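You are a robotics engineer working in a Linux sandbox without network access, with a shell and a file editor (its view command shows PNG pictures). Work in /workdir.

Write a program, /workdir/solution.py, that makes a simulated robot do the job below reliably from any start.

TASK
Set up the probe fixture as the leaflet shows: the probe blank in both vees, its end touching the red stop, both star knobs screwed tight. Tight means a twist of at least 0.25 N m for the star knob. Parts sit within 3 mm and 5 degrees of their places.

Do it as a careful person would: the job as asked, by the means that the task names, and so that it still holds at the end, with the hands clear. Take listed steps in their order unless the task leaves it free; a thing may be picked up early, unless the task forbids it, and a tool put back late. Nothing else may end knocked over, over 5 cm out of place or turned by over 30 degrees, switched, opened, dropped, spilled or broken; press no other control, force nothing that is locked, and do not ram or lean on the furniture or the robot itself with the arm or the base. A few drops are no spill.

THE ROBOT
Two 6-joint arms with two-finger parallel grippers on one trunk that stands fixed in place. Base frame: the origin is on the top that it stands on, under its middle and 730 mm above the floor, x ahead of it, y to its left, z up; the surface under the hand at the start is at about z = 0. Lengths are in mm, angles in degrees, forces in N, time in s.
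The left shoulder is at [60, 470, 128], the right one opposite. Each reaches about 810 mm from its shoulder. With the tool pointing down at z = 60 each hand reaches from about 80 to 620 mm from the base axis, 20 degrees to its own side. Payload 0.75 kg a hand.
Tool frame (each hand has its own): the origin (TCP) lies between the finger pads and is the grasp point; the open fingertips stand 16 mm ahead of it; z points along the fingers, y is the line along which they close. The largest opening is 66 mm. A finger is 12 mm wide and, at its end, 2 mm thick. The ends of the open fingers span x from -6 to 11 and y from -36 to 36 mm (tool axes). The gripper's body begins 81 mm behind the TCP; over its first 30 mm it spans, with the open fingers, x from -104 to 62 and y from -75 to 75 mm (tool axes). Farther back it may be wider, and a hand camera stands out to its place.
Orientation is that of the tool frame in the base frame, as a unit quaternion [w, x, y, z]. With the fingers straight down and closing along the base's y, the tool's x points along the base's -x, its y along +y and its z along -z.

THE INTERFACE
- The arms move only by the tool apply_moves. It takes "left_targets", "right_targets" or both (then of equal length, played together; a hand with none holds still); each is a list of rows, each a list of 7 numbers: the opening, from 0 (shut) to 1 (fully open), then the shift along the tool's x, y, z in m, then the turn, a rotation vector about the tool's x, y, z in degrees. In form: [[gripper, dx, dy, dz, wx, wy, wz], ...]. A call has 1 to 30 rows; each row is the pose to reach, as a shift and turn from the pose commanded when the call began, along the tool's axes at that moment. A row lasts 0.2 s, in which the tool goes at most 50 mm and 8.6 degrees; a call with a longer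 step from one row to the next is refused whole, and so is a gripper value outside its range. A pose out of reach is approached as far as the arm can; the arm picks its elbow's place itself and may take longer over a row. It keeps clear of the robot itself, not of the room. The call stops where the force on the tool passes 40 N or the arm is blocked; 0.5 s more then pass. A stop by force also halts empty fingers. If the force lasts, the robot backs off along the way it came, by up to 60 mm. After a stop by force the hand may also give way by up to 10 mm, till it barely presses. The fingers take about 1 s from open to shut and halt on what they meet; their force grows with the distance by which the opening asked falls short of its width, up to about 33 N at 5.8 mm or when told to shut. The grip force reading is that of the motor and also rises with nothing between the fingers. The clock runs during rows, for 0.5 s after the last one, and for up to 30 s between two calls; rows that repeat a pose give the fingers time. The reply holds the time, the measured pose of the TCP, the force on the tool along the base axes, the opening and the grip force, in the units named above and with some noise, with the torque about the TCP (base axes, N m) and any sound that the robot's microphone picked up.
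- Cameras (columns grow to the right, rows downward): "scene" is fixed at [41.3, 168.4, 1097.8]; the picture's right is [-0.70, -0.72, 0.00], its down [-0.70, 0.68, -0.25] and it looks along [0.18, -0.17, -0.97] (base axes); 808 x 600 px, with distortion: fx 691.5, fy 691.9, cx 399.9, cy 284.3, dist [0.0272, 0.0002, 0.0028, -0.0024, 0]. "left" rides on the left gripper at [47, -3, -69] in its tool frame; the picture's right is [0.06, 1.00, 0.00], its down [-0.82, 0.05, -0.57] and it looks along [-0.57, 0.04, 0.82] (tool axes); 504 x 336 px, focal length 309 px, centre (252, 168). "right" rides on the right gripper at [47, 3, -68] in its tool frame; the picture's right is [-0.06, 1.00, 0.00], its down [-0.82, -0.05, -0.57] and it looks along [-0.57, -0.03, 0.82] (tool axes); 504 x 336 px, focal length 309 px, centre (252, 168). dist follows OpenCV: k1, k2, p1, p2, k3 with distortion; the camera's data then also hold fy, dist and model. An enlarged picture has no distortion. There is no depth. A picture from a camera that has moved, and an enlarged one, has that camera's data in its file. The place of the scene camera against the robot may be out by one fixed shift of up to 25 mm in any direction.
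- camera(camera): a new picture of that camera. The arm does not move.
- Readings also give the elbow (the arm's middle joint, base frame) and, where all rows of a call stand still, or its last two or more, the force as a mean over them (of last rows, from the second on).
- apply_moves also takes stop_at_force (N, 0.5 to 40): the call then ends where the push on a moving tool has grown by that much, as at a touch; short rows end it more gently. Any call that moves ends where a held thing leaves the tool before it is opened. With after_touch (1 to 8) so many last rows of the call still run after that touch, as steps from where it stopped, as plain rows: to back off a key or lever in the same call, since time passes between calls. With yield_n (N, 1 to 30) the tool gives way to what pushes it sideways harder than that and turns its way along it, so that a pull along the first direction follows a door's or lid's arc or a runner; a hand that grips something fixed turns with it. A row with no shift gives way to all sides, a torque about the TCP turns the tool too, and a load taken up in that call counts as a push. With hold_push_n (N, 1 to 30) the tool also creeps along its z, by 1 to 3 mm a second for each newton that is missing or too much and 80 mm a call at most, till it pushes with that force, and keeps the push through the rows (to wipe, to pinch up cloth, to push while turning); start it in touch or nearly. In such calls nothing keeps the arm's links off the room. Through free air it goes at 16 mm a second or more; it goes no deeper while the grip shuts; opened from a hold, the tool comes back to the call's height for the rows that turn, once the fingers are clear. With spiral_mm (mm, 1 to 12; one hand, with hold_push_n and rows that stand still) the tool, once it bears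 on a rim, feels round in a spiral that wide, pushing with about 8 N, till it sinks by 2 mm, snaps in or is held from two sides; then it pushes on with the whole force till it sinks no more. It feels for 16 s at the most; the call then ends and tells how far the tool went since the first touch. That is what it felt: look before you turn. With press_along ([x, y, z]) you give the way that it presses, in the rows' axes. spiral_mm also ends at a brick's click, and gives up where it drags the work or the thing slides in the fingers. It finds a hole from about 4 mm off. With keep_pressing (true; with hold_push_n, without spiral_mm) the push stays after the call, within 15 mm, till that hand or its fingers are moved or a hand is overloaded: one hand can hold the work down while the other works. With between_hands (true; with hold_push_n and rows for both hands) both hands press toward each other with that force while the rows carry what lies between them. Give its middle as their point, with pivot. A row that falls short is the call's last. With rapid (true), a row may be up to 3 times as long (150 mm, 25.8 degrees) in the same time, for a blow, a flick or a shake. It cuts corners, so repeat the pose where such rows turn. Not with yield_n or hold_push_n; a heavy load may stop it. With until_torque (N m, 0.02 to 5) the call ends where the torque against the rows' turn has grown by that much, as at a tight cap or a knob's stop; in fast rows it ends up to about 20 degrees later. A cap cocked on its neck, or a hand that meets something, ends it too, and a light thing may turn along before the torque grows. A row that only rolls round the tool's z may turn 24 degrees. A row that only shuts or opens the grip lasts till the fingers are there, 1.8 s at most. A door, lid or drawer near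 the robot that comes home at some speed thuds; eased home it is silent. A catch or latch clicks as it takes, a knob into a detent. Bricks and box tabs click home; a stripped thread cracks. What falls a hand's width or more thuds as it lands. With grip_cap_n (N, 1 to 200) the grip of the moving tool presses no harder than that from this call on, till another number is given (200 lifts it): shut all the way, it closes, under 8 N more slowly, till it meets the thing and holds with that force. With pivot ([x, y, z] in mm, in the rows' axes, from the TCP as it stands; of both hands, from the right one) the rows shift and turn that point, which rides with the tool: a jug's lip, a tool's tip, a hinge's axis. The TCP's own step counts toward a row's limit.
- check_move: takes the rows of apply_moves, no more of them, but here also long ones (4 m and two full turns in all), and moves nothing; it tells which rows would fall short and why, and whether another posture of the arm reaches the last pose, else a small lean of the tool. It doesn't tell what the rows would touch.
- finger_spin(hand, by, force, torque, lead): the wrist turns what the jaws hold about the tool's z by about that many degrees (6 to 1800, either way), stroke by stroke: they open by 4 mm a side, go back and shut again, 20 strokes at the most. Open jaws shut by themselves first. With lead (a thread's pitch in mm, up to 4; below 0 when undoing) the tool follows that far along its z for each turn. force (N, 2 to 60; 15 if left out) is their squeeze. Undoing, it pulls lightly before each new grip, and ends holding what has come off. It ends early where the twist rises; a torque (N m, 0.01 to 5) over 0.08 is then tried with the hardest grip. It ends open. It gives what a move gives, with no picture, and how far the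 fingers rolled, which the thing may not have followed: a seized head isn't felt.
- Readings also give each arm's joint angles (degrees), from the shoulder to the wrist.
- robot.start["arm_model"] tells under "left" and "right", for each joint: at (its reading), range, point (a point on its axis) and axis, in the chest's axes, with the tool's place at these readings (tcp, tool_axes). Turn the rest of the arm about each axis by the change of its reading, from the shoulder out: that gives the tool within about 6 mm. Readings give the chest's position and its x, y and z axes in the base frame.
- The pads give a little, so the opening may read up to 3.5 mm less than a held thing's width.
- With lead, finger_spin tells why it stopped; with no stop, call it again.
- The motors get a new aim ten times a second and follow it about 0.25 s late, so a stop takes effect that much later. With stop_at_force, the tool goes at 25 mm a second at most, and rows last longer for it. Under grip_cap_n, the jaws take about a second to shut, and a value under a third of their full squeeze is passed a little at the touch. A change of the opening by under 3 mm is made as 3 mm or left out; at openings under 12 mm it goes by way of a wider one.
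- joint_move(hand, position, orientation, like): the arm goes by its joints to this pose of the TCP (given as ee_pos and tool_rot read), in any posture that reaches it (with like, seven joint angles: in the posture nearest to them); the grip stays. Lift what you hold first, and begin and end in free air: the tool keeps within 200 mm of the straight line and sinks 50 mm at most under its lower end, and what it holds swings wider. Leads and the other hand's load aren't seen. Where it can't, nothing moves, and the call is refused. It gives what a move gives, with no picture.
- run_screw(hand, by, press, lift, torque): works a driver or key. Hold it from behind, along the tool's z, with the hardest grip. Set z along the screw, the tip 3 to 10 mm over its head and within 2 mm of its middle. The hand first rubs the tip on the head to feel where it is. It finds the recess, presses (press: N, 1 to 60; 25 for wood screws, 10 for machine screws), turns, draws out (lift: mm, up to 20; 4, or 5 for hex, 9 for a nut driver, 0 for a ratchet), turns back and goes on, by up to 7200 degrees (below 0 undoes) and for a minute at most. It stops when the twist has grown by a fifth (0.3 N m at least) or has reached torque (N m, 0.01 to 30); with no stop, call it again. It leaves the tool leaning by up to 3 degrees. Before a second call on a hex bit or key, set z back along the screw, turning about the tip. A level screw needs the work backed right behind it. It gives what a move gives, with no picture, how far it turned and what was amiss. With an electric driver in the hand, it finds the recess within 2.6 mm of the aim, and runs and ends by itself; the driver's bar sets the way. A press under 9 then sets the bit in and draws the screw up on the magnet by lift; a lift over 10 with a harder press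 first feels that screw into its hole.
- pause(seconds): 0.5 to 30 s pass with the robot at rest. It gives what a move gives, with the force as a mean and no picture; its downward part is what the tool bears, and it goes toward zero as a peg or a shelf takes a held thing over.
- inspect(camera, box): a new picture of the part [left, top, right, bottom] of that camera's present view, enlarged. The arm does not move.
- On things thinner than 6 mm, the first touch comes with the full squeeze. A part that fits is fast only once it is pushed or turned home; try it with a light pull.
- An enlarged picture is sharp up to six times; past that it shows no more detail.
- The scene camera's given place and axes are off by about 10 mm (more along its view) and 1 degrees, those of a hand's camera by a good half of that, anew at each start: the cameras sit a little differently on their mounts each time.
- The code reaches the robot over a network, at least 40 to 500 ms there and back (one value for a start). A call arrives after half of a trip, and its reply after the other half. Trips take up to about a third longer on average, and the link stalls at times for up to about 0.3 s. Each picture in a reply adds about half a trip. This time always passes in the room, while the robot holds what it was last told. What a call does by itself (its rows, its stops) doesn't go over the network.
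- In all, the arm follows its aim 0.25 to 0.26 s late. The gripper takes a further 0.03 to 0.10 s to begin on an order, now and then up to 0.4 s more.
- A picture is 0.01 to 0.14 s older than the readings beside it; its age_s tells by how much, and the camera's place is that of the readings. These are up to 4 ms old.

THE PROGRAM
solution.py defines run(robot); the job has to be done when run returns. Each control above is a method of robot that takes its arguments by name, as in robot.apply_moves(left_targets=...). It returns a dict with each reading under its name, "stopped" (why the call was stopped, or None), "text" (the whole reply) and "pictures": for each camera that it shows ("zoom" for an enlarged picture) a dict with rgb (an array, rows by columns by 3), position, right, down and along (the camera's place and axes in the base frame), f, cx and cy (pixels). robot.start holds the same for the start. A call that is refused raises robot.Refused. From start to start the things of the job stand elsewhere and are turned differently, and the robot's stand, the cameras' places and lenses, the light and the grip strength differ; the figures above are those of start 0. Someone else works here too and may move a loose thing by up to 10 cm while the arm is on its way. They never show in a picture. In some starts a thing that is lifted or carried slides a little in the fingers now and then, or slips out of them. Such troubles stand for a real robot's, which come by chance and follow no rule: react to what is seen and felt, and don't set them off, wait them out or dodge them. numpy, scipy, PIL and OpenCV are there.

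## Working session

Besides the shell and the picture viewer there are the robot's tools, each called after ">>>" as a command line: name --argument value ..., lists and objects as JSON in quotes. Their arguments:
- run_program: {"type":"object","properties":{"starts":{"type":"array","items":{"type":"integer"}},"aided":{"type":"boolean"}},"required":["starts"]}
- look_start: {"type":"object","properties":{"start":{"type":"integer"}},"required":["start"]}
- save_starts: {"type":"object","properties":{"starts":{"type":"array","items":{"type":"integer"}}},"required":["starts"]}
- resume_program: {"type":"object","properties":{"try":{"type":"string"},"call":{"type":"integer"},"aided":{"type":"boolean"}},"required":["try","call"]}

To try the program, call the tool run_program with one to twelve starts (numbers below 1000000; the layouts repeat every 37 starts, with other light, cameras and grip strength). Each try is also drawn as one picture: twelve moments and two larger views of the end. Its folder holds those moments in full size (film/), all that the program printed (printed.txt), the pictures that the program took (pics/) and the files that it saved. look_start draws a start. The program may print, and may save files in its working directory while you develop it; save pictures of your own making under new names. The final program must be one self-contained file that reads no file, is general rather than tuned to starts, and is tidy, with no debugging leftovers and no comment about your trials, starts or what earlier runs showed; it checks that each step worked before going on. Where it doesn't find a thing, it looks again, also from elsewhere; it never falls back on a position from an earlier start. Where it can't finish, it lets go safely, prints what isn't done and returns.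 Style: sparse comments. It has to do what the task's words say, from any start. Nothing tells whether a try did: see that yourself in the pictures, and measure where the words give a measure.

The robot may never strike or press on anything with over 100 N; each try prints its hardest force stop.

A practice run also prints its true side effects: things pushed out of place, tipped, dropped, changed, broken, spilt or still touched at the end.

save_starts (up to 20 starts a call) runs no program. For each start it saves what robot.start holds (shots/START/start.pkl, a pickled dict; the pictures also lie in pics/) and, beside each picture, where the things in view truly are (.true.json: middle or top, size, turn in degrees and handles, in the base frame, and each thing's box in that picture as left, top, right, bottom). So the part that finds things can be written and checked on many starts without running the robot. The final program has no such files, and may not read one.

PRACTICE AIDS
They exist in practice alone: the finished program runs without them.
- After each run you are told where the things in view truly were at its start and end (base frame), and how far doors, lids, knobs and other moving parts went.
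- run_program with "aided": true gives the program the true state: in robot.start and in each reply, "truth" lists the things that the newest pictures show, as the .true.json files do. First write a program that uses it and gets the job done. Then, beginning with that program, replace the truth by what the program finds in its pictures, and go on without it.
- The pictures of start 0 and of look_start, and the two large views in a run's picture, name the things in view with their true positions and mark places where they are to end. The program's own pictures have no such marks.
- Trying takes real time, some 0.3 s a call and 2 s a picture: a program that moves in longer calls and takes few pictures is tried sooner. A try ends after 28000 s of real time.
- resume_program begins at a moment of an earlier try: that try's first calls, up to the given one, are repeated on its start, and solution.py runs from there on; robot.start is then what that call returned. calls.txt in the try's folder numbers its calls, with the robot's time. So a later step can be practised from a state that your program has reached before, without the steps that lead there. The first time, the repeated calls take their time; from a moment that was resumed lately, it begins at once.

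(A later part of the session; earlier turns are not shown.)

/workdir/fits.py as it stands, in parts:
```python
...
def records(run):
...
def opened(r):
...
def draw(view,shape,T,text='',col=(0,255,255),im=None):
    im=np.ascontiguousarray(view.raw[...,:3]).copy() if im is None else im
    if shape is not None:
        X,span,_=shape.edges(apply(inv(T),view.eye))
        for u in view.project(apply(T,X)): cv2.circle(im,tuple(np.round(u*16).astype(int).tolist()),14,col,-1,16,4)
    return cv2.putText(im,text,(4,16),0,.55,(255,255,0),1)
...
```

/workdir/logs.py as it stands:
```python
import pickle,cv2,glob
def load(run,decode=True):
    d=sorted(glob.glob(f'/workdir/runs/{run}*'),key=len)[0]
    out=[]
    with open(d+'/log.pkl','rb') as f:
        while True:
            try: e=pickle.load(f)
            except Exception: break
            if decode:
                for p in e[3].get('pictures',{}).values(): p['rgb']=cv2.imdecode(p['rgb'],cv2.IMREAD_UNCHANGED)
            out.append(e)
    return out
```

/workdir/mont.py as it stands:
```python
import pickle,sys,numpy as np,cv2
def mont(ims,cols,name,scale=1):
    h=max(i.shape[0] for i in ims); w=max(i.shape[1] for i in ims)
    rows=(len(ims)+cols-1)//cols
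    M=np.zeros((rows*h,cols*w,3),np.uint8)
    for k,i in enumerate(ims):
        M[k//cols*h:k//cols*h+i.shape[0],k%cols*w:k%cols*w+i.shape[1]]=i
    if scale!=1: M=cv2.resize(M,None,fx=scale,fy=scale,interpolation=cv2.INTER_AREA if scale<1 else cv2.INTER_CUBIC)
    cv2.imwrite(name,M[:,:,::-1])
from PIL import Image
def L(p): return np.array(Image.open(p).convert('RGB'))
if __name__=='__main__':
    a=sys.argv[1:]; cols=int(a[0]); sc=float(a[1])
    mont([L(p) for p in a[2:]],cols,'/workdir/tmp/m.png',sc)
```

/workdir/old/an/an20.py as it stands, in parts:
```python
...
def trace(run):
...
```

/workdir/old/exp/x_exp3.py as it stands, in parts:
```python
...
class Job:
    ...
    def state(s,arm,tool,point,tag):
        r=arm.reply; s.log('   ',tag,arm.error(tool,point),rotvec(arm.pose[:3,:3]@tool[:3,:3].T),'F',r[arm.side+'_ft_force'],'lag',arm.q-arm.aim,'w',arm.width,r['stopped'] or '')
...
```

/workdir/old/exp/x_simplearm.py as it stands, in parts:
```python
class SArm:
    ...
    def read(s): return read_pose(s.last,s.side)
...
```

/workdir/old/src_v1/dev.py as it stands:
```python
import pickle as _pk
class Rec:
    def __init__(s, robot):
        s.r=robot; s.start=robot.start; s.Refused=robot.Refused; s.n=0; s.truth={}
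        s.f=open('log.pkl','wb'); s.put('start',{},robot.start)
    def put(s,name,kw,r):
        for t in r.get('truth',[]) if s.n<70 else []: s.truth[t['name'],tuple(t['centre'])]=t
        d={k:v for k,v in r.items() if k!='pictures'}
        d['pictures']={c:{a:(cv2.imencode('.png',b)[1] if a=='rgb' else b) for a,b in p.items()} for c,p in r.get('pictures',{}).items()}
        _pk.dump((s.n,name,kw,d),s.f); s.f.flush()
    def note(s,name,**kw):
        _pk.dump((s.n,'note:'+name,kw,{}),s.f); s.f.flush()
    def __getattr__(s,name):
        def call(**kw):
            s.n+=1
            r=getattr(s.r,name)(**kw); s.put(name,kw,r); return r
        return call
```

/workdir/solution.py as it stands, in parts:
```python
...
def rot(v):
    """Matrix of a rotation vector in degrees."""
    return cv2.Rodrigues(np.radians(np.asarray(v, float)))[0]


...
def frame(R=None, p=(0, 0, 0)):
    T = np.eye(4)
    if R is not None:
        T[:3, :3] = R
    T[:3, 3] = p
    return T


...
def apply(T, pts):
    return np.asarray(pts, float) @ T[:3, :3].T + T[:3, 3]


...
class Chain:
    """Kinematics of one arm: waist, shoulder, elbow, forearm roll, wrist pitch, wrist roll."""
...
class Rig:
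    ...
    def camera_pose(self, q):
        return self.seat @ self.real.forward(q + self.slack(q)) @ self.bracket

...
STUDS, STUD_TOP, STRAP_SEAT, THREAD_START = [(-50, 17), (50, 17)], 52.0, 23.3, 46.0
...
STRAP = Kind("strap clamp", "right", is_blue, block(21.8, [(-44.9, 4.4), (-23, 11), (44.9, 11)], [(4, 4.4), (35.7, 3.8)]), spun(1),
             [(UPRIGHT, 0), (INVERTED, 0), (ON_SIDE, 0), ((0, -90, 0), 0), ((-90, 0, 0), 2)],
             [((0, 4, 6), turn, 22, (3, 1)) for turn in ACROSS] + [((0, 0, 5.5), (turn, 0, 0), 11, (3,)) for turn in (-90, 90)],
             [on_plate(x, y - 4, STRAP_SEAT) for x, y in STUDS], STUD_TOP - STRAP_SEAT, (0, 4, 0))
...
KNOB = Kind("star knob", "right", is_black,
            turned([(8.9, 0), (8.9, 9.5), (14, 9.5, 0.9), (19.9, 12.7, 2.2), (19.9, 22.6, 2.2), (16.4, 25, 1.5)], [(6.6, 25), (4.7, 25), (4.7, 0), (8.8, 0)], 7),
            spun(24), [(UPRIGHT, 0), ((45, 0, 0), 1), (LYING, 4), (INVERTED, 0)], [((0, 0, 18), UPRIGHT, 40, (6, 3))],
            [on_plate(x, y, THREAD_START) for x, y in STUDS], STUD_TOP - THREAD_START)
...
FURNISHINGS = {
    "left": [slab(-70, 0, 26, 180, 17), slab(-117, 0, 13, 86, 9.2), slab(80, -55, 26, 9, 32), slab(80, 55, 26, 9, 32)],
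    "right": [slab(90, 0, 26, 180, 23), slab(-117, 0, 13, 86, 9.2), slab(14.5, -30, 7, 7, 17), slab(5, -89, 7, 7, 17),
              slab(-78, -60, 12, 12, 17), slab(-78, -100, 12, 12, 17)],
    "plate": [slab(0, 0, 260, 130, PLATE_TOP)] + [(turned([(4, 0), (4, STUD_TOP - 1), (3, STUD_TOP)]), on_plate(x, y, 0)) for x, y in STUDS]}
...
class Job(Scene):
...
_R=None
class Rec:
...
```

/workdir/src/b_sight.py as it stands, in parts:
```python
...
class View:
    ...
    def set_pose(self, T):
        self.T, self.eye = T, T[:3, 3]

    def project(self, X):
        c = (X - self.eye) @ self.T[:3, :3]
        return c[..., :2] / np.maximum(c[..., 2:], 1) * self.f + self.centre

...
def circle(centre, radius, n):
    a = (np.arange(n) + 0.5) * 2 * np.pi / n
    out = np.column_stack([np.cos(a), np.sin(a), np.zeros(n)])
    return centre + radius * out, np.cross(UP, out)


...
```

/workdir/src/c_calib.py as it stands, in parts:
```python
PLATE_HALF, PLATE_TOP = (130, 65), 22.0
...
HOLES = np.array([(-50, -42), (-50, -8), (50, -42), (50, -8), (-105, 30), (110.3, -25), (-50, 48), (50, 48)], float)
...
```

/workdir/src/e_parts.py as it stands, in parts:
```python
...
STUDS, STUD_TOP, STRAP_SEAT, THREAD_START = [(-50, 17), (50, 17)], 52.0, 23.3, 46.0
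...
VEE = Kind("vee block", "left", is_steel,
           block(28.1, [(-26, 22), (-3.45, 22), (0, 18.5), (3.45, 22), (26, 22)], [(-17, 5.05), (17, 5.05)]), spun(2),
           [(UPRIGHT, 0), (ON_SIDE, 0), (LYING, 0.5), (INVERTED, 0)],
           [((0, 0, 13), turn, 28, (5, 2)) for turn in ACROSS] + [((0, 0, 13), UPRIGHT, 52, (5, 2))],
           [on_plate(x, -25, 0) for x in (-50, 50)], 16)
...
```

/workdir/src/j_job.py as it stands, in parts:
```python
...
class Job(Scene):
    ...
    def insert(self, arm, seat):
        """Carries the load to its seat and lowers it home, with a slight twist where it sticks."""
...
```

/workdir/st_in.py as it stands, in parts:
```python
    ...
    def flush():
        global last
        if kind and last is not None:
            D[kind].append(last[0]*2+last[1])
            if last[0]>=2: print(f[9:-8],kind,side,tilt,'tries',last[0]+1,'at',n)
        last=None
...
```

```bash
cd /workdir; cat > tmp/q1.py <<'E'
import sys
sys.path.insert(0,'/workdir')
from logs import load
import numpy as np
run,a,b=sys.argv[1],int(sys.argv[2]),int(sys.argv[3]); key=sys.argv[4]
for n,name,kw,r in load(run,False):
    if a<=n<=b and r.get('true'):
        print(n,name,[(t[0][:14],t[1],t[2],t[3]) for t in r['true'] if key in t[0] or 'plate' in t[0]])
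E
python tmp/q1.py 015_start1 204 345 dowel | cut -c1-330
```

```text
204 inspect [('tooling plate', [400.0, 77.0, 37.0], 0, -108.0), ('dowel pin', [345.0, 42.0, 23.0], 0, 112.0), ('dowel pin', [407.0, 127.0, 23.0], 0, -83.0), ('dowel pin', [313.0, 299.0, 24.0], 0, -126.0), ('dowelled vee b', [505.0, 417.0, 18.0], 14, 112.0), ('dowelled vee b', [506.0, 300.0, 18.0], 14, 67.0)]
207 inspect [('tooling plate', [400.0, 77.0, 37.0], 0, -108.0), ('dowel pin', [345.0, 42.0, 23.0], 0, 112.0), ('dowel pin', [407.0, 127.0, 23.0], 0, -83.0), ('dowel pin', [313.0, 299.0, 24.0], 0, -126.0), ('dowelled vee b', [505.0, 417.0, 18.0], 14, 112.0), ('dowelled vee b', [506.0, 300.0, 18.0], 14, 67.0)]
210 inspect [('tooling plate', [400.0, 77.0, 37.0], 0, -108.0), ('dowel pin', [345.0, 42.0, 23.0], 0, 112.0), ('dowel pin', [407.0, 127.0, 23.0], 0, -83.0), ('dowel pin', [313.0, 299.0, 24.0], 0, -126.0), ('dowelled vee b', [505.0, 417.0, 18.0], 14, 112.0), ('dowelled vee b', [506.0, 300.0, 18.0], 14, 67.0)]
215 inspect [('tooling plate', [400.0, 77.0, 37.0], 0, -108.0), ('dowel pin', [345.0, 42.0, 23.0], 0, 112.0), ('dowel pin', [407.0, 127.0, 23.0], 0, -83.0), ('dowel pin', [313.0, 299.0, 75.0], 0, -127.0), ('dowelled vee b', [505.0, 417.0, 18.0], 14, 112.0), ('dowelled vee b', [506.0, 300.0, 18.0], 14, 67.0)]
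218 camera [('tooling plate', [400.0, 77.0, 37.0], 0, -108.0), ('dowel pin', [345.0, 42.0, 23.0], 0, 112.0), ('dowel pin', [407.0, 127.0, 23.0], 0, -83.0), ('dowel pin', [378.0, 33.0, 53.0], 0, 89.0), ('dowelled vee b', [505.0, 417.0, 18.0], 14, 112.0), ('dowelled vee b', [506.0, 300.0, 18.0], 14, 67.0)]
219 inspect [('tooling plate', [400.0, 77.0, 37.0], 0, -108.0), ('dowel pin', [345.0, 42.0, 23.0], 0, 112.0), ('dowel pin', [407.0, 127.0, 23.0], 0, -83.0), ('dowel pin', [378.0, 33.0, 53.0], 0, 89.0), ('dowelled vee b', [505.0, 417.0, 18.0], 14, 112.0), ('dowelled vee b', [506.0, 300.0, 18.0], 14, 67.0)]
227 inspect [('tooling plate', [400.0, 77.0, 37.0], 0, -108.0), ('dowel pin', [345.0, 42.0, 23.0], 0, 112.0), ('dowel pin', [407.0, 127.0, 23.0], 0, -83.0), ('dowel pin', [379.0, 31.0, 53.0], 0, 89.0), ('dowelled vee b', [505.0, 417.0, 18.0], 14, 112.0), ('dowelled vee b', [506.0, 300.0, 18.0], 14, 67.0)]
233 inspect [('tooling plate', [400.0, 77.0, 37.0], 0, -108.0), ('dowel pin', [345.0, 42.0, 23.0], 0, 112.0), ('dowel pin', [407.0, 127.0, 23.0], 0, -83.0), ('dowel pin', [380.0, 30.0, 51.0], 0, 89.0), ('dowelled vee b', [505.0, 417.0, 18.0], 14, 112.0), ('dowelled vee b', [506.0, 300.0, 18.0], 14, 67.0)]
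244 inspect [('tooling plate', [400.0, 77.0, 37.0], 0, -108.0), ('dowel pin', [345.0, 42.0, 23.0], 0, 112.0), ('dowel pin', [407.0, 127.0, 23.0], 0, -83.0), ('dowel pin', [378.0, 31.0, 51.0], 1, 89.0), ('dowelled vee b', [505.0, 417.0, 18.0], 14, 112.0), ('dowelled vee b', [506.0, 300.0, 18.0], 14, 67.0)]
255 inspect [('tooling plate', [400.0, 77.0, 37.0], 0, -108.0), ('dowel pin', [345.0, 42.0, 23.0], 0, 112.0), ('dowel pin', [407.0, 127.0, 23.0], 0, -83.0), ('dowel pin', [379.0, 28.0, 52.0], 1, 89.0), ('dowelled vee b', [505.0, 417.0, 18.0], 14, 112.0), ('dowelled vee b', [506.0, 300.0, 18.0], 14, 67.0)]
269 inspect [('tooling plate', [400.0, 77.0, 37.0], 0, -108.0), ('dowel pin', [345.0, 42.0, 23.0], 0, 112.0), ('dowel pin', [407.0, 127.0, 23.0], 0, -83.0), ('dowel pin', [382.0, 29.0, 87.0], 1, 90.0), ('dowelled vee b', [505.0, 417.0, 18.0], 14, 112.0), ('dowelled vee b', [506.0, 300.0, 18.0], 14, 67.0)]
272 inspect [('tooling plate', [400.0, 77.0, 37.0], 0, -108.0), ('dowel pin', [345.0, 42.0, 23.0], 0, 112.0), ('dowel pin', [407.0, 127.0, 23.0], 0, -83.0), ('dowel pin', [280.0, 117.0, 40.0], 0, -148.0), ('dowelled vee b', [505.0, 417.0, 18.0], 14, 112.0), ('dowelled vee b', [506.0, 300.0, 18.0], 14, 67.0)]
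280 inspect [('tooling plate', [400.0, 77.0, 37.0], 0, -108.0), ('dowel pin', [345.0, 42.0, 23.0], 0, 112.0), ('dowel pin', [407.0, 127.0, 23.0], 0, -83.0), ('dowel pin', [280.0, 118.0, 15.0], 0, -148.0), ('dowelled vee b', [505.0, 417.0, 18.0], 14, 112.0), ('dowelled vee b', [506.0, 300.0, 18.0], 14, 67.0)]
282 inspect [('tooling plate', [400.0, 77.0, 37.0], 0, -108.0), ('dowel pin', [345.0, 42.0, 23.0], 0, 112.0), ('dowel pin', [407.0, 127.0, 23.0], 0, -83.0), ('dowel pin', [280.0, 118.0, 15.0], 0, -148.0), ('dowelled vee b', [505.0, 417.0, 18.0], 14, 112.0), ('dowelled vee b', [506.0, 300.0, 18.0], 14, 67.0)]
285 inspect [('tooling plate', [400.0, 77.0, 37.0], 0, -108.0), ('dowel pin', [345.0, 42.0, 23.0], 0, 112.0), ('dowel pin', [407.0, 127.0, 23.0], 0, -83.0), ('dowel pin', [280.0, 118.0, 15.0], 0, -148.0), ('dowelled vee b', [505.0, 417.0, 18.0], 14, 112.0), ('dowelled vee b', [506.0, 300.0, 18.0], 14, 67.0)]
288 inspect [('tooling plate', [400.0, 77.0, 37.0], 0, -108.0), ('dowel pin', [345.0, 42.0, 23.0], 0, 112.0), ('dowel pin', [407.0, 127.0, 23.0], 0, -83.0), ('dowel pin', [280.0, 118.0, 15.0], 0, -148.0), ('dowelled vee b', [505.0, 417.0, 18.0], 14, 112.0), ('dowelled vee b', [506.0, 300.0, 18.0], 14, 67.0)]
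293 inspect [('tooling plate', [400.0, 77.0, 37.0], 0, -108.0), ('dowel pin', [345.0, 42.0, 23.0], 0, 112.0), ('dowel pin', [407.0, 127.0, 23.0], 0, -83.0), ('dowel pin', [280.0, 117.0, 65.0], 0, -148.0), ('dowelled vee b', [505.0, 417.0, 18.0], 14, 112.0), ('dowelled vee b', [506.0, 300.0, 18.0], 14, 67.0)]
296 camera [('tooling plate', [400.0, 77.0, 37.0], 0, -108.0), ('dowel pin', [345.0, 42.0, 23.0], 0, 112.0), ('dowel pin', [407.0, 127.0, 23.0], 0, -83.0), ('dowel pin', [379.0, 31.0, 57.0], 0, 83.0), ('dowelled vee b', [505.0, 417.0, 18.0], 14, 112.0), ('dowelled vee b', [506.0, 300.0, 18.0], 14, 67.0)]
297 inspect [('tooling plate', [400.0, 77.0, 37.0], 0, -108.0), ('dowel pin', [345.0, 42.0, 23.0], 0, 112.0), ('dowel pin', [407.0, 127.0, 23.0], 0, -83.0), ('dowel pin', [379.0, 31.0, 56.0], 0, 83.0), ('dowelled vee b', [505.0, 417.0, 18.0], 14, 112.0), ('dowelled vee b', [506.0, 300.0, 18.0], 14, 67.0)]
303 inspect [('tooling plate', [400.0, 77.0, 37.0], 0, -108.0), ('dowel pin', [345.0, 42.0, 23.0], 0, 112.0), ('dowel pin', [407.0, 127.0, 23.0], 0, -83.0), ('dowel pin', [378.0, 32.0, 52.0], 4, 81.0), ('dowelled vee b', [505.0, 417.0, 18.0], 14, 112.0), ('dowelled vee b', [506.0, 300.0, 18.0], 14, 67.0)]
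309 inspect [('tooling plate', [400.0, 77.0, 37.0], 0, -108.0), ('dowel pin', [345.0, 42.0, 23.0], 0, 112.0), ('dowel pin', [407.0, 127.0, 23.0], 0, -83.0), ('dowel pin', [379.0, 31.0, 50.0], 4, 80.0), ('dowelled vee b', [505.0, 417.0, 18.0], 14, 112.0), ('dowelled vee b', [506.0, 300.0, 18.0], 14, 67.0)]
322 inspect [('tooling plate', [400.0, 77.0, 37.0], 0, -108.0), ('dowel pin', [345.0, 42.0, 23.0], 0, 112.0), ('dowel pin', [407.0, 127.0, 23.0], 0, -83.0), ('dowel pin', [377.0, 32.0, 52.0], 9, 79.0), ('dowelled vee b', [505.0, 417.0, 18.0], 14, 112.0), ('dowelled vee b', [506.0, 300.0, 18.0], 14, 67.0)]
```

```bash
cd /workdir; cat > replay.py <<'E'
"""replay a run's own program on its log; dumps states at gauges/engage and checkpoints of the job"""
import sys,os,pickle,zlib,inspect,glob
from logs import load
RUN=sys.argv[1]
d=sorted(glob.glob(f'/workdir/runs/{RUN}*'),key=len)[0]
L=[e for e in load(RUN,False) if not e[1].startswith('note')]
os.makedirs('/workdir/tmp/rp'+RUN,exist_ok=True); os.chdir('/workdir/tmp/rp'+RUN)
exec(open(d+'/solution.py').read())
exec(open('/workdir/src/state.py').read())
def dec(r):
    r=dict(r); r['pictures']={c:dict(p,rgb=cv2.imdecode(p['rgb'],-1)) for c,p in r['pictures'].items()}; return r
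class Fake:
    class Refused(Exception): pass
    def __init__(s): s.start=dec(L[0][3]); s.i=0
    def __getattr__(s,name):
        def call(**kw):
            if s.i+1>=len(L): sys.exit()
            if L[s.i+1][0]!=_R.n: raise s.Refused('replayed refusal')
            s.i+=1; assert L[s.i][1]==name,(s.i,name,L[s.i][1]); return dec(L[s.i][3])
        return call
out=open(d+'/trace.pkl','wb')
JOB=[]
_ji=Job.__init__
def ji(s,r): JOB.append(s); _ji(s,r)
Job.__init__=ji
def note(name,**kw):
    job=JOB[0]
    if job.plate is None: return
    stack=[f.function for f in inspect.stack(0)]
    arm=job.busy
    if arm is None: return
    rec=dict(n=_R.n,name=name,stack=stack[1:8],plate=job.plate.T,side=arm.side,q=arm.q,pose=arm.pose,cam=arm.rig.camera_pose(arm.q),mount=arm.rig.mount,errors=arm.rig.errors,
             load=arm.held and (arm.held.kind.name,arm.held.T),width=arm.width)
    f=inspect.currentframe()
    while f:
        if f.f_code.co_name in('engage','insert') and 'goal' in f.f_locals: rec['goal']=f.f_locals['goal']
        if f.f_code.co_name=='engage': rec['k']=f.f_locals.get('k'); rec['offset']=f.f_locals.get('offset')
        f=f.f_back
    if name=='fit': rec['where']=kw['where']; rec['T']=kw['T']; rec['kind']=kw['kind']
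    pickle.dump(rec,out); out.flush()
Rec.put=lambda s,name,kw,r: None
_p=Job.persist
def persist(s,tries,step,*det):
    if step.__name__=='tighten' or step.__name__=='install' and det[0] in (STRAP,KNOB): save_state(s,f'{d}/state{_R.n}.pkl',det)
    return _p(s,tries,step,*det)
Job.persist=persist
run(Fake())
E
cat > src/state.py <<'E'
import pickle as _pk, gzip as _gz
def _named():
    t={k:v for k,v in globals().items() if isinstance(v,(Kind,Shape)) and k.isupper()}
    for k,v in list(t.items()):
        if isinstance(v,Kind): t[k+'.shape']=v.shape
    for k,v in FURNISHINGS.items():
        for i,(s,T) in enumerate(v): t['F%s%d'%(k,i)]=s
    t.update({k:v for k,v in globals().items() if isinstance(v,type) and k in 'Job Scene Arm Rig Chain Friction Calibration Landmark Part Load View Terrain'.split() or k.startswith('is_')})
    return t
def save_state(job,path,extra=None):
    ids={id(v):k for k,v in _named().items()}; ids[id(job.arms[0].robot)]='robot'
    class P(_pk.Pickler):
        def persistent_id(s,o):
            if isinstance(o,np.ndarray) and o.ndim>1 and o.shape[-2:]==(336,504) and o.ndim==3: return 'none'
            if isinstance(o,np.ndarray) and o.shape[:2]==(336,504) and id(o) not in keep: return 'blank%d'%o.ndim
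            return ids.get(id(o))
    keep={id(a) for p in job.parts for v in p.views for a in (v.rgb,v.hidden)}
    with _gz.open(path,'wb',1) as f: P(f).dump((job,extra))
def load_state(path,robot):
    t=_named(); t.update(robot=robot,none=None,blank2=np.zeros((336,504),np.uint8),blank3=np.zeros((336,504,3),np.uint8))
    class U(_pk.Unpickler):
        def persistent_load(s,k): return t[k]
    with _gz.open(path,'rb') as f: return U(f).load()
E
cat build.py; export OMP_NUM_THREADS=1; (for s in 1 14 22 10 4 16; do python replay.py 015_start$s > tmp/rp$s.log 2>&1; done) & (for s in 0 36 34 32 28 9; do python replay.py 015_start$s > tmp/rp$s.log 2>&1; done) &
sleep 1; echo started
```

```text
import glob,sys
parts=[open(f).read() for f in sorted(glob.glob('/workdir/src/[a-k]_*.py'))]
s=''.join(parts)
if 'final' in sys.argv: s=''.join(l for l in s.splitlines(True) if not l.rstrip().endswith('#D'))
else: s+='\n'+open('/workdir/src/dev.py').read()
compile(s,'solution.py','exec'); open('/workdir/solution.py','w').write(s); print(s.count('\n'),'lines')
started
```

```bash
cd /workdir; export OMP_NUM_THREADS=1; python fits.py --s=1 --c=3 015_start1 219 227 244 303 309 322
```

```text
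(no output)
```

View /workdir/tmp/m.png

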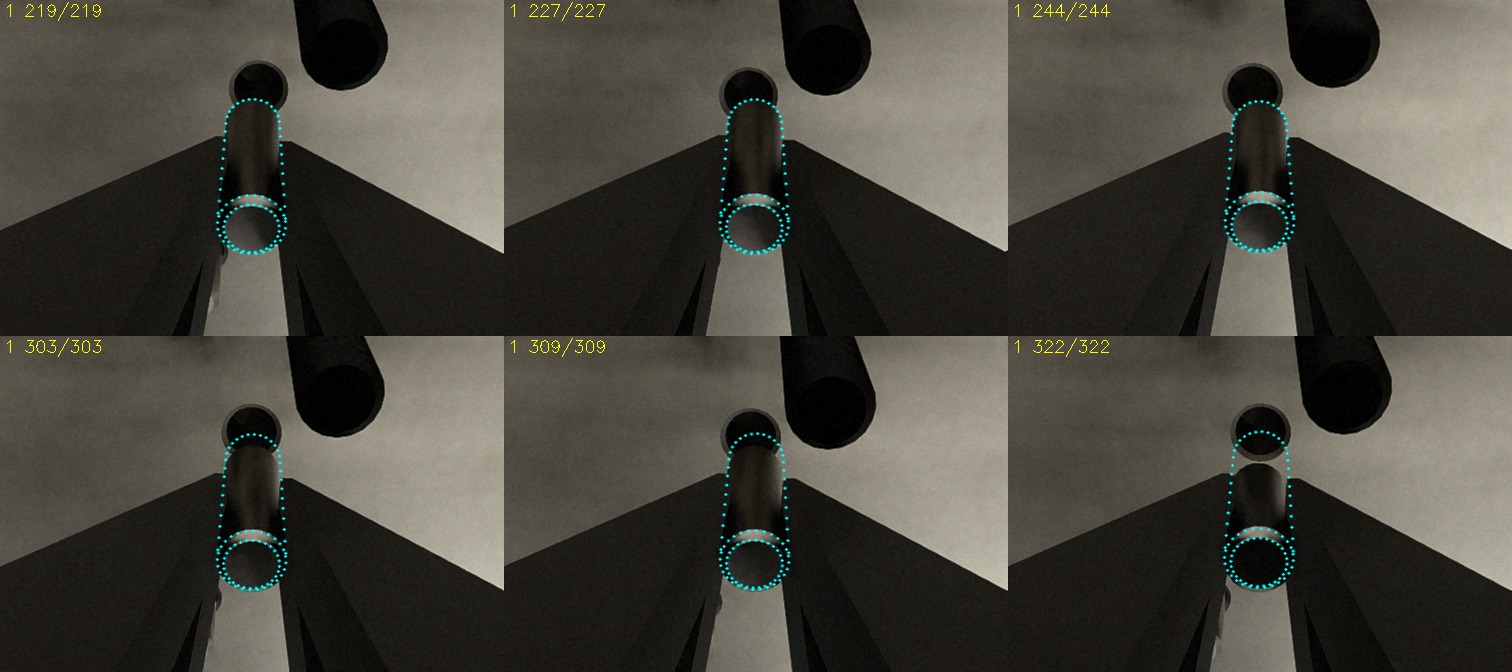

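```bash
cd /workdir; export OMP_NUM_THREADS=1; cat > tmp/q2.py <<'E'
import pickle,numpy as np
exec(open('/workdir/solution.py').read())
T=pickle.load(open('/workdir/tmp/truth37.pkl','rb'))
k=list(T)[0] if isinstance(T,dict) else 0
print(type(T),[t['name'] for t in T[k]], T[k][0])
st=pickle.load(open('/workdir/shots/0/start.pkl','rb'))
c=Chain(st['arm_model']['left'],np.array(st['chest position'])); print(c.upper,c.fore,c.hand,c.crook,c.range)
for s in range(37):
    p=[t for t in T[s] if 'plate' in t['name']][0]
    P=frame(rot([0,0,p['yaw']]),[*p['centre'][:2],0])
    X=apply(P,[(x,y,0) for x,y in STUDS])
    d=[[np.hypot(*(x[:2]-[60,470*sg])).round() for sg in(1,-1)] for x in X]
    print(s,p['centre'][:2],p['yaw'],X[:,:2].round().tolist(),[min(a) for a in d],[(t['name'],t['centre'],t.get('yaw')) for t in T[s] if 'leaf' in t['name']])
E
python tmp/q2.py | sed 's/np.float64//g'
```

```text
<class 'dict'> ['tooling plate', 'dowel pin', 'dowel pin', 'dowelled vee block', 'heel post', 'strap clamp', 'thick washer', 'dowelled vee block', 'heel post', 'strap clamp', 'thick washer', 'end stop', 'height setter', 'probe blank', 'star knob', 'star knob'] {'name': 'tooling plate', 'centre': [250.0, 57.0, 37.0], 'size': [260.0, 130.0, 74.0], 'yaw': 36.0, 'tilt': 0, 'foot_top_z': [0.0, 74.0], 'box': [220, 0, 385, 74]}
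305.8415602889836 300.0013499969625 199.72333363931216 11.221388600955876 [[-175.  175.]
 [-104.   70.]
 [   2.  178.]
 [-175.  175.]
 [-105.  126.]
 [-175.  175.]]
0 [250.0, 57.0] 36.0 [[200.0, 41.0], [280.0, 100.0]] [(451.0), (431.0)] []
1 [400.0, 77.0] -108.0 [[432.0, 119.0], [401.0, 24.0]] [(511.0), (561.0)] []
2 [331.0, 75.0] -115.0 [[368.0, 113.0], [325.0, 23.0]] [(471.0), (520.0)] []
3 [277.0, -2.0] -21.0 [[236.0, 32.0], [330.0, -4.0]] [(472.0), (538.0)] []
4 [234.0, 55.0] 135.0 [[257.0, 8.0], [187.0, 78.0]] [(503.0), (412.0)] []
5 [319.0, 127.0] -3.0 [[270.0, 147.0], [370.0, 141.0]] [(386.0), (452.0)] []
6 [285.0, 55.0] -90.0 [[302.0, 105.0], [302.0, 5.0]] [(438.0), (524.0)] []
7 [277.0, 80.0] 12.0 [[225.0, 86.0], [322.0, 107.0]] [(418.0), (448.0)] []
8 [309.0, 124.0] -14.0 [[265.0, 153.0], [362.0, 128.0]] [(378.0), (456.0)] []
9 [265.0, 120.0] 165.0 [[309.0, 91.0], [212.0, 117.0]] [(454.0), (385.0)] []
10 [271.0, 84.0] 134.0 [[294.0, 36.0], [224.0, 108.0]] [(493.0), (397.0)] []
11 [284.0, -26.0] -45.0 [[261.0, 21.0], [331.0, -49.0]] [(491.0), (501.0)] []
12 [254.0, 104.0] 28.0 [[202.0, 96.0], [290.0, 142.0]] [(400.0), (400.0)] []
13 [280.0, 90.0] 39.0 [[230.0, 72.0], [308.0, 135.0]] [(433.0), (417.0)] []
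14 [359.0, -12.0] 72.0 [[327.0, -54.0], [358.0, 41.0]] [(494.0), (523.0)] []
15 [256.0, 1.0] -156.0 [[309.0, 6.0], [217.0, -35.0]] [(527.0), (463.0)] []
16 [400.0, -22.0] 96.0 [[388.0, -74.0], [378.0, 26.0]] [(515.0), (546.0)] []
17 [275.0, 104.0] 12.0 [[223.0, 110.0], [320.0, 131.0]] [(395.0), (427.0)] []
18 [320.0, -17.0] 60.0 [[280.0, -52.0], [330.0, 35.0]] [(473.0), (512.0)] []
19 [368.0, 50.0] -49.0 [[348.0, 99.0], [414.0, 23.0]] [(470.0), (570.0)] [('probe fixture leaflet', [616.0, 7.0, 133.0], -90.0)]
20 [301.0, 17.0] 38.0 [[251.0, -0.0], [330.0, 61.0]] [(507.0), (490.0)] []
21 [333.0, 41.0] -176.0 [[384.0, 28.0], [284.0, 21.0]] [(548.0), (502.0)] []
22 [415.0, -22.0] 109.0 [[415.0, -75.0], [383.0, 20.0]] [(531.0), (554.0)] []
23 [312.0, -3.0] -30.0 [[277.0, 37.0], [364.0, -13.0]] [(485.0), (549.0)] []
24 [368.0, -77.0] 136.0 [[392.0, -124.0], [320.0, -54.0]] [(480.0), (490.0)] []
25 [313.0, 61.0] -63.0 [[305.0, 113.0], [351.0, 24.0]] [(433.0), (532.0)] []
26 [334.0, 36.0] 159.0 [[375.0, 2.0], [281.0, 38.0]] [(564.0), (485.0)] []
27 [326.0, 4.0] 153.0 [[363.0, -34.0], [274.0, 12.0]] [(531.0), (506.0)] []
28 [227.0, -20.0] -71.0 [[227.0, 33.0], [259.0, -62.0]] [(468.0), (454.0)] []
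29 [339.0, 84.0] -39.0 [[311.0, 129.0], [389.0, 66.0]] [(424.0), (521.0)] []
30 [279.0, 157.0] 1.0 [[229.0, 173.0], [329.0, 175.0]] [(341.0), (399.0)] []
31 [277.0, -38.0] 148.0 [[310.0, -79.0], [226.0, -26.0]] [(464.0), (474.0)] []
32 [249.0, -27.0] 124.0 [[263.0, -78.0], [207.0, 5.0]] [(441.0), (488.0)] []
33 [255.0, 78.0] 117.0 [[263.0, 26.0], [217.0, 115.0]] [(488.0), (388.0)] []
34 [329.0, -4.0] 177.0 [[378.0, -24.0], [278.0, -18.0]] [(548.0), (502.0)] []
35 [374.0, -63.0] 35.0 [[323.0, -78.0], [405.0, -20.0]] [(472.0), (567.0)] []
36 [356.0, 85.0] -4.0 [[307.0, 105.0], [407.0, 98.0]] [(441.0), (508.0)] []
```

```bash
cd /workdir; grep -h -E "spin|tighten|seated star" runs/015_start{9,16,28}/log.txt | cut -c1-190; cat > tmp/q3.py <<'E'
import sys
sys.path.insert(0,'/workdir')
from logs import load
for n,name,kw,r in load('015_start9',False):
    if name=='finger_spin' and r['stopped']: print(n,kw,r['text'][:900]); break
E
python tmp/q3.py; tail -n2 tmp/rp*.log; ls runs/015_*/state*
```

```text
695|1179   seated star knob [-0.26  0.18  0.99] tilt 0.9 [0.82 0.78 0.72 0.83 0.72 0.82]
695|1179 tighten left 0.00 [-58.35  21.97  86.     2.62  70.72   2.82]
707|1259   spin 870.0 6 None crept 3.1 w 65.9 [-58.23  22.3   86.64   2.38  69.37 155.88]
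708|1324   spin 900.0 6 None crept 7.2 w 58.3 [-58.13  22.92  87.12   2.61  68.31 153.24]
714|1332   seated star knob [-0.27  0.34  2.  ] tilt 0.1 [0.85 0.77 0.84 0.77 0.82 0.39]
714|1332 tighten left 0.00 [-58.33  22.3   86.81   2.62  69.57   2.87]
723|1388   spin 431.0 5 the twist at the wrist rose to the torqu crept -2.8 w 65.9 [-58.26  22.86  85.39   2.75  71.13  45.24]
724|1402   spin 0.0 2 the twist at the wrist rose to the torqu crept -2.9 w 58.3 [-58.21  22.84  85.39   2.71  71.15  49.98]
730|1410   seated star knob [-0.42  0.31 -0.01] tilt 0.2 [0.92 0.91 0.65 0.91 0.89 0.91]
761|1469   seated star knob [0.11 0.07 0.28] tilt 1.0 [0.74 0.73 0.61 0.45 0.71 0.74]
761|1469 tighten left 0.00 [-68.54  10.17 103.76   2.6   64.84   2.85]
773|1556   spin 900.0 7 None crept -1.3 w 58.3 [-68.61  10.23 103.94   2.85  64.14  -1.26]
774|1621   spin 900.0 7 None crept -3.2 w 58.3 [-68.48  10.43 103.9    2.61  63.86  -5.43]
775|1661   spin 415.0 5 the twist at the wrist rose to the torqu crept -2.3 w 58.3 [-68.58  10.41 104.45   2.74  63.05  15.03]
776|1674   spin 0.0 2 the twist at the wrist rose to the torqu crept -2.2 w 58.3 [-68.57  10.42 104.44   2.71  63.09  19.59]
782|1682   seated star knob [ 0.06  0.35 -0.04] tilt 0.2 [0.93 0.92 0.8  0.53 0.49 0.49]
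1045|1761   seated star knob [-0.23 -0.01 -0.22] tilt 0.6 [0.91 0.86 0.79 0.5  0.51 0.91]
1045|1761 tighten right 0.00 [50.82 32.89 67.36  0.8  77.68 -2.55]
1057|1847   spin 870.0 6 None crept -4.3 w 66.0 [ 50.65  31.68  68.96   0.42  75.5  144.37]
1058|1895   spin 41.0 1 the grip shut on nothing crept -14.1 w 0.0 [50.8  32.06 66.44  0.57 77.34  3.98]
1064|1904   seated star knob [-0.04 -0.12  4.39] tilt 0.5 [0.91 0.9  0.89 0.66 0.87 0.43]
1064|1904 tighten right 0.00 [50.81 33.03 67.71  0.8  77.18 -2.56]
1074|1989   spin 661.0 5 None crept 11.7 w 65.8 [ 50.02  31.96  71.56   2.    73.46 144.37]
1080|1996   seated star knob [-0.12  0.14  2.64] tilt 0.2 [0.93 0.91 0.9  0.79 0.83 0.59]
1080|1996 tighten right 0.00 [50.83 33.11 67.91  0.8  76.9  -2.57]
1089|2071   spin 511.0 8 None crept -2.5 w 59.0 [ 50.89  33.91  66.18   0.52  78.68 145.74]
1090|2110   spin 136.0 3 the twist at the wrist rose to the torqu crept -0.2 w 66.0 [50.75 34.36 65.94  0.52 78.67 76.67]
1091|2124   spin 7.0 2 the twist at the wrist rose to the torqu crept 0.2 w 59.3 [50.81 34.52 65.76  0.25 78.96 93.83]
1097|2131   seated star knob [-0.2   0.11  0.47] tilt 0.3 [0.92 0.84 0.81 0.91 0.48 0.84]
1125|2171   seated star knob [-0.13  0.28  0.28] tilt 0.8 [0.84 0.79 0.8  0.54 0.49 0.84]
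1125|2171 tighten left 0.00 [-55.15  42.57  49.5    2.03  87.42  -2.47]
1138|2257   spin 451.0 5 None crept 2.0 w 66.0 [-55.14  42.8   50.43   2.21  86.04 157.61]
1139|2320   spin 710.0 5 None crept -6.9 w 66.0 [-55.11  43.    48.84   1.86  87.93 144.97]
1145|2327   seated star knob [ 0.   -0.02  2.91] tilt 0.4 [0.85 0.85 0.82 0.8  0.73 0.27]
1145|2327 tighten left 0.00 [-55.16  42.67  50.29   2.03  86.53  -2.51]
1155|2398   spin 274.0 4 None crept -8.7 w 65.8 [-55.    44.17  46.9    1.91  89.55 172.77]
1161|2406   seated star knob [0.16 0.01 2.43] tilt 0.4 [0.91 0.87 0.79 0.49 0.53 0.33]
1161|2406 tighten left 0.00 [-55.14  42.69  50.34   2.03  86.46  -2.53]
1170|2480   spin 152.0 5 the twist at the wrist rose to the torqu crept 21.2 w 65.8 [-55.05  42.43  55.44   2.2   80.04 -19.5 ]
1176|2488   seated star knob [-0.01 -0.16  1.98] tilt 0.7 [0.9  0.88 0.8  0.49 0.53 0.87]
1176|2488 tighten left 0.00 [-55.15  42.72  50.37   2.03  86.4   -2.52]
1185|2572   spin 214.0 5 None crept -2.1 w 66.0 [-55.2   44.97  46.3    2.34  90.18 171.45]
1186|2634   spin 281.0 6 None crept 6.6 w 59.3 [-55.22  45.13  47.86   2.39  88.66 147.53]
1192|2641   seated star knob [-0.16  0.04 -0.31] tilt 0.3 [0.8  0.77 0.67 0.7  0.48 0.39]
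1192|2641 tighten left 0.00 [-55.17  42.69  50.86   2.03  85.94  -2.5 ]
1201|2670   spin 104.0 3 the twist at the wrist rose to the torqu crept 4.7 w 58.0 [-54.39  44.94  47.96   2.23  85.95 140.99]
1202|2685   spin 0.0 0 the grip shut on nothing crept 10.0 w 0.0 [-52.73  44.94  49.01   3.6   84.5  109.49]
1208|2693   seated star knob [-0.21  0.19 -0.12] tilt 0.4 [0.7  0.61 0.61 0.45 0.4  0.61]
1208|2693 tighten left 0.00 [-55.16  42.67  50.87   2.03  85.96  -2.48]
1218|2720   spin 42.0 2 the twist at the wrist rose to the torqu crept 1.5 w 59.5 [-55.11  42.9   51.99   2.13  84.73  25.37]
1219|2734   spin 18.0 2 the twist at the wrist rose to the torqu crept -3.5 w 59.3 [-55.25  43.25  50.39   2.43  86.18  47.66]
1225|2741   seated star knob [ 0.06  0.22 -0.04] tilt 0.2 [0.88 0.85 0.66 0.56 0.47 0.85]
842|1392   seated star knob [-0.02 -0.03 -0.03] tilt 0.4 [0.9  0.83 0.74 0.84 0.51 0.9 ]
842|1392 tighten right 0.00 [71.97 38.97 57.03 -1.6  85.25 -0.21]
853|1469   spin 571.0 8 None crept -8.3 w 58.8 [ 71.89  39.15  55.22  -1.39  87.22 146.77]
859|1477   seated star knob [ 0.26 -0.04  5.76] tilt 0.2 [0.88 0.84 0.79 0.48 0.48 0.3 ]
859|1477 tighten right 0.00 [71.95 39.01 57.33 -1.6  84.91 -0.21]
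868|1549   spin 511.0 8 None crept -8.6 w 58.2 [ 71.78  39.55  54.63  -1.43  88.   146.08]
874|1557   seated star knob [ 0.24 -0.05  3.78] tilt 0.4 [0.89 0.87 0.66 0.85 0.79 0.33]
874|1557 tighten right 0.00 [71.95 39.06 57.63 -1.6  84.57 -0.22]
883|1638   spin 383.0 5 None crept -1.8 w 65.7 [ 71.83  40.18  55.13  -1.52  87.48 149.92]
884|1709   spin 740.0 7 the twist at the wrist rose to the torqu crept -2.7 w 58.2 [71.83 41.06 53.89 -1.53 88.48 13.2 ]
885|1722   spin 0.0 2 the twist at the wrist rose to the torqu crept -2.9 w 58.5 [71.75 41.29 53.45 -0.95 89.23 16.56]
891|1730   seated star knob [ 0.   -0.13 -0.05] tilt 0.3 [0.85 0.85 0.6  0.66 0.47 0.6 ]
947|1827   seated star knob [ 0.13 -0.17  0.23] tilt 0.2 [0.91 0.88 0.85 0.91 0.49 0.91]
947|1827 tighten right 0.00 [64.29 22.83 84.15 -1.62 74.24 -0.24]
958|1900   spin 870.0 6 None crept -10.0 w 65.7 [ 64.34  22.88  82.33  -1.76  77.18 147.23]
964|1908   seated star knob [0.03 0.16 4.84] tilt 0.3 [0.92 0.91 0.92 0.91 0.62 0.38]
964|1908 tighten right 0.00 [64.32 23.05 84.41 -1.62 73.75 -0.23]
974|1985   spin 900.0 7 None crept -0.7 w 60.0 [64.4  23.57 83.96 -1.86 74.42 -4.29]
975|2026   spin 441.0 5 the twist at the wrist rose to the torqu crept 0.4 w 59.4 [64.43 23.55 84.5  -1.95 73.5  53.87]
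976|2039   spin 0.0 2 the twist at the wrist rose to the torqu crept 0.9 w 58.5 [64.56 23.6  84.53 -1.65 73.89 60.11]
982|2047   seated star knob [-0.14 -0.18  0.11] tilt 0.3 [0.93 0.9  0.68 0.5  0.54 0.68]
723 {'hand': 'left', 'by': 900, 'force': 25, 'lead': 1.25, 'torque': 0.4} time_s: 1388.3
left_ee_pos: [309.0, 84.8, 88.0]
left_tool_rot: [0.008, 0.79, 0.613, 0.022]
left_ft_force: [0.0, -0.3, 0.7]
left_mean force: [0.29, -0.27, -0.13]
left_ft_torque: [0.14, 0.04, -0.02]
left_width: 65.9
left_gripper_force: 0.1
left_joint angles: [58.3, 22.8, 0.0, 85.4, -2.8, 71.1, -45.3]
left_elbow: [149.9, 324.0, 381.0]
right_ee_pos: [311.0, -441.8, 223.7]
right_tool_rot: [-0.011, 0.014, 0.999, -0.031]
right_ft_force: [-0.4, -0.3, -0.6]
right_mean force: [0.07, -0.17, -0.1]
right_ft_torque: [-0.03, -0.01, 0.01]
right_width: 65.6
right_gripper_force: 0.1
right_joint angles: [9.0, -18.9, 0.0, 110.5, -3.3, 90.3, 10.6]
right_elbow: [18.9, -476.2, 431.0]
chest position: [0.1, -0.0, 128.1]
chest axes: [[1.0, 0.0, 0.0], [0.0, 1.0, 0.0], [0.0, 0.0, 1.0]]
fingers rolled: 431.0
strokes: 5
stopped: the twist at the wrist rose to the torque asked for
==> tmp/rp0.log <==

==> tmp/rp1.log <==ls: cannot access 'runs/015_*/state*': No such file or directory
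```

```bash
cd /workdir; sleep 200; tail -n2 tmp/rp*.log; ls -la runs/015_*/state* runs/015_*/trace.pkl; tail -n1 tmp/rp015_start*/log.txt | cut -c1-100
```

```text
==> tmp/rp0.log <==
Stopped: the step did not work. Not done: star knob 1 of 2, star knob 2 of 2.
t 0 cpu 176 MB 297 ['530 the heel post would not go in', '614 the probe blank is no longer where it was']

==> tmp/rp1.log <==
Stopped: the step did not work. Not done: star knob 2 of 2.
t 0 cpu 204 MB 325 ['267 the dowel pin would not go in', '802 the washer is no longer where it was']

==> tmp/rp14.log <==

==> tmp/rp36.log <==
-rw-r--r-- 1 agent agent  295148 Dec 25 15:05 runs/015_start0/state659.pkl
-rw-r--r-- 1 agent agent  296093 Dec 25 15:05 runs/015_start0/state690.pkl
-rw-r--r-- 1 agent agent  299595 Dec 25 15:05 runs/015_start0/state786.pkl
-rw-r--r-- 1 agent agent  300838 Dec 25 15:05 runs/015_start0/state815.pkl
-rw-r--r-- 1 agent agent  918452 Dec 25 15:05 runs/015_start0/trace.pkl
-rw-r--r-- 1 agent agent  312136 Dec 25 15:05 runs/015_start1/state1007.pkl
-rw-r--r-- 1 agent agent  971978 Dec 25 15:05 runs/015_start1/state1072.pkl
-rw-r--r-- 1 agent agent  972787 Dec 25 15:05 runs/015_start1/state1124.pkl
-rw-r--r-- 1 agent agent  294771 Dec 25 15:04 runs/015_start1/state678.pkl
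-rw-r--r-- 1 agent agent  295544 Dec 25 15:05 runs/015_start1/state738.pkl
-rw-r--r-- 1 agent agent  298667 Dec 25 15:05 runs/015_start1/state887.pkl
-rw-r--r-- 1 agent agent 1275261 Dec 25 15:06 runs/015_start1/trace.pkl
-rw-r--r-- 1 agent agent  221248 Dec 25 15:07 runs/015_start14/trace.pkl
-rw-r--r-- 1 agent agent  333132 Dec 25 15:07 runs/015_start36/trace.pkl
==> tmp/rp015_start0/log.txt <==
912|0   seated star knob [-0.2   0.07  0.58] tilt 0.4 [0.89 0.88 0.73 0.89 0.47 0.42]

==> tmp/rp015_start1/log.txt <==
1221|0   seated star knob [-0.31  0.09  1.61] tilt 0.5 [0.9  0.88 0.82 0.48 0.89 0.89]

==> tmp/rp015_start14/log.txt <==
276|0   seated dowel pin [-0.22  0.22  0.24] tilt 0.1 [0.83 0.83 0.5  0.39 0.29 0.83]

==> tmp/rp015_start36/log.txt <==
385|0 examine vee block [ 171.47 -139.23   13.68] moved [ 0.19  0.08 -0.52] tilt 90 score 0.68 
```

```bash
cd /workdir; export OMP_NUM_THREADS=1; cat > tr.py <<'E'
"""trace access: in-hand pictures with the plate model overlaid"""
from fits import *
def trace(run):
    d=sorted(glob.glob(f'/workdir/runs/{run}*'),key=len)[0]; out=[]
    with open(d+'/trace.pkl','rb') as f:
        while True:
            try: out.append(pickle.load(f))
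            except Exception: return out
def gauges(run):
    R={r['n']:r for r in records(run) if r['where']=='gauge'}
    truth={n:r['true'] for n,name,kw,r in load(run,False) if r.get('true')}
    for t in trace(run):
        if t['name']=='fit' and t['where']=='gauge' and t['n'] in R: yield R[t['n']],t,truth.get(t['n'])
if __name__=='__main__':
    ims=[]
    for item in sys.argv[1:]:
        if '_' in item: G={t['n']:(r,t) for r,t,_ in gauges(item)}; continue
        r,t=G[int(item)]; kind,(v,),_=opened(r)
        im=draw(v,kind.shape,r['T'],'%s %d'%(r['run'][9:],t['n']))
        v.set_pose(t['cam'])
        X=[circle([*h,PLATE_TOP],5,24)[0] for h in HOLES]+[circle([*h,PLATE_TOP+STUD_TOP],3,24)[0] for h in STUDS]+[circle([*h,PLATE_TOP+STUD_TOP-1],4,24)[0] for h in STUDS]+[circle([*h,PLATE_TOP+16],3.2,24)[0] for h in HOLES[:4] if kind is VEE]
        for u in v.project(apply(t['plate'],np.concatenate(X))):
            if abs(u).max()<2000: cv2.circle(im,tuple(np.round(u*16).astype(int).tolist()),14,(255,60,60),-1,16,4)
        ims.append(im)
    mont(ims,3,'/workdir/tmp/m.png',1)
E
awk -F'|' '$1>=365 && $1<=530' runs/015_start0/log.txt | cut -c1-150 | grep -E " in |gauge|plan|agree|down"; python tr.py 015_start1 219 227 297 015_start0 381 397 409 477 485 503
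```

```text
365|755 plan end stop left cost 4.7 tilts 45 45  [351.23 103.72  10.  ]
378|783   gauge 0 [0.82 0.65 0.8  0.56] [-0.6   0.05 -1.48] [-0.06 -0.31 -0.08] w 18.3
382|792   plate agreement 0.56
383|792   gauge 0 [0.89 0.89 0.61 0.76] [0.55 0.08 0.19] [-0.05  0.89 -0.04] w 18.3
386|800   in 0 [-0.01  0.05  3.25] [-0.1, 2.7, 7.8]
387|802   in 0 [0.13 0.31 2.95] [-1.2, 5.4, 10.5]
389|804   gauge 0 [0.9  0.9  0.79 0.57] [-0.04  0.03 -0.06] [-0.05 -0.09 -0.04] w 18.3
392|810   in 1 [ 0.64 -0.58  3.94] [-1.3, 5.4, 7.2]
393|812   in 1 [ 0.6  -0.8   3.79] [-2.2, 6.5, 10.3]
395|814   gauge 0 [0.89 0.89 0.79 0.6 ] [-0.12  0.03 -0.13] [-0.05 -0.31 -0.04] w 18.3
398|819   in 2 [-1.14 -0.87  4.35] [-2.0, 4.0, 7.3]
399|821   in 2 [-1.38 -0.89  4.19] [-2.8, 5.7, 11.7]
403|829   in 3 [-0.47 -0.34  4.78] [-3.5, 4.4, 6.3]
404|831   in 3 [ 1.62 -0.24  3.31] [-0.8, 4.8, 6.3]
406|832   gauge 0 [0.91 0.91 0.77 0.47] [-0.04  0.   -0.02] [-0.01 -0.11  0.  ] w 18.3
409|838   in 4 [-0.45 -1.39  3.57] [-1.2, 0.5, 4.4]
410|840   in 4 [-0.7  -1.54  2.83] [-4.0, 2.6, 9.4]
414|847   in 5 [ 0.93 -1.39  4.57] [0.2, 2.1, 5.7]
415|849   in 5 [ 1.3  -2.29  4.47] [-1.3, 2.7, 9.9]
417|851   gauge 0 [0.91 0.91 0.78 0.7 ] [-0.01 -0.01 -0.01] [ 0.01 -0.02  0.03] w 18.3
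420|857   in 6 [ 0.41 -0.87  3.16] [1.2, 0.1, 3.8]
421|859   in 6 [ 1.17 -0.99 -0.84] [-0.3, -0.1, 1.9]
422|861   down 0 -1 [ 0.76 -0.9   1.79] [1.6, 0.6, 3.7]
432|883 plan heel post right cost 0.0 tilts 0 0  [178.96  66.91  10.  ]
443|901   gauge 0 [0.64 0.64 0.37] [ 0.5  -0.07  1.17] [-0.13  0.66  0.  ] w 14.4
446|906   plate agreement 0.59
447|906   gauge 0 [0.47 0.24 0.23 0.1 ] [-0.08  0.05  0.54] [-0.1   0.22  0.  ] w 14.4
450|914   in 0 [ 0.15 -0.38 -0.08] [0.4, 2.0, 1.0]
451|915   down 0 5 [ 0.23 -0.45  0.11] [-0.2, 0.9, 1.1]
452|917   down 0 -1 [ 0.17 -0.38  0.21] [-0.7, 1.9, 0.7]
461|936 plan heel post right cost 1.9 tilts 20 20  [259.31 126.47  10.  ]
472|954   gauge 0 [0.64 0.41 0.48 0.59] [-1.04 -0.01 -0.23] [ 0.21 -1.16  0.08] w 14.4
475|960   plate agreement 0.67
476|960   gauge 0 [0.82 0.81 0.79 0.62] [-0.16 -0.07 -0.24] [0.15 0.02 0.06] w 14.4
479|967   in 0 [ 1.56 -0.11  3.46] [0.7, 0.3, 8.5]
480|969   in 0 [1.29 0.35 3.07] [2.0, 0.3, 12.1]
482|970   gauge 0 [0.87 0.87 0.64 0.57] [ 0.15 -0.01 -0.15] [-0.02 -0.51 -0.01] w 14.4
489|984   in 1 [1.59 0.48 2.69] [2.3, 0.2, 7.1]
490|985   in 1 [1.56 0.58 2.5 ] [1.5, -1.7, 11.1]
492|987   gauge 0 [0.86 0.86 0.62 0.45] [-0.16 -0.07 -0.02] [ 0.02 -0.27  0.01] w 14.4
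497|996   in 2 [-0.76  0.64  2.38] [0.9, 0.4, 12.0]
498|998   in 2 [-0.9   0.54  2.27] [-3.0, -10.0, 6.8]
502|1005   in 3 [1.15 2.39 6.63] [1.2, 3.8, 5.6]
503|1007   in 3 [1.23 4.33 3.78] [3.4, 9.6, 10.1]
505|1009   gauge 0 [0.88 0.78 0.86 0.66] [-0.42 -0.04 -0.27] [ 0.04 -1.23  0.01] w 14.4
508|1015   in 4 [0.6  1.51 3.97] [1.1, 0.8, 9.6]
509|1017   in 4 [0.63 2.12 3.99] [2.9, 4.4, 7.0]
513|1024   in 5 [0.72 3.42 8.71] [1.0, 3.4, 7.0]
514|1026   in 5 [0.75 4.78 8.06] [3.1, 9.7, 9.1]
516|1028   gauge 0 [0.88 0.71 0.84] [-0.21  0.   -0.24] [-0.03 -0.46 -0.01] w 14.4
519|1034   in 6 [1.12 0.91 4.14] [-1.9, -4.4, 5.8]
520|1036   in 6 [1.01 2.25 4.08] [0.8, 1.4, 9.7]
528|1050   in 7 [1.23 0.6  3.47] [1.1, 0.1, 4.5]
529|1052   in 7 [0.97 1.04 3.08] [1.3, 1.7, 5.4]Traceback (most recent call last):
  File "/workdir/tr.py", line 18, in <module>
    r,t=G[int(item)]; kind,(v,),_=opened(r)
        ~^^^^^^^^^^^
KeyError: 381
```

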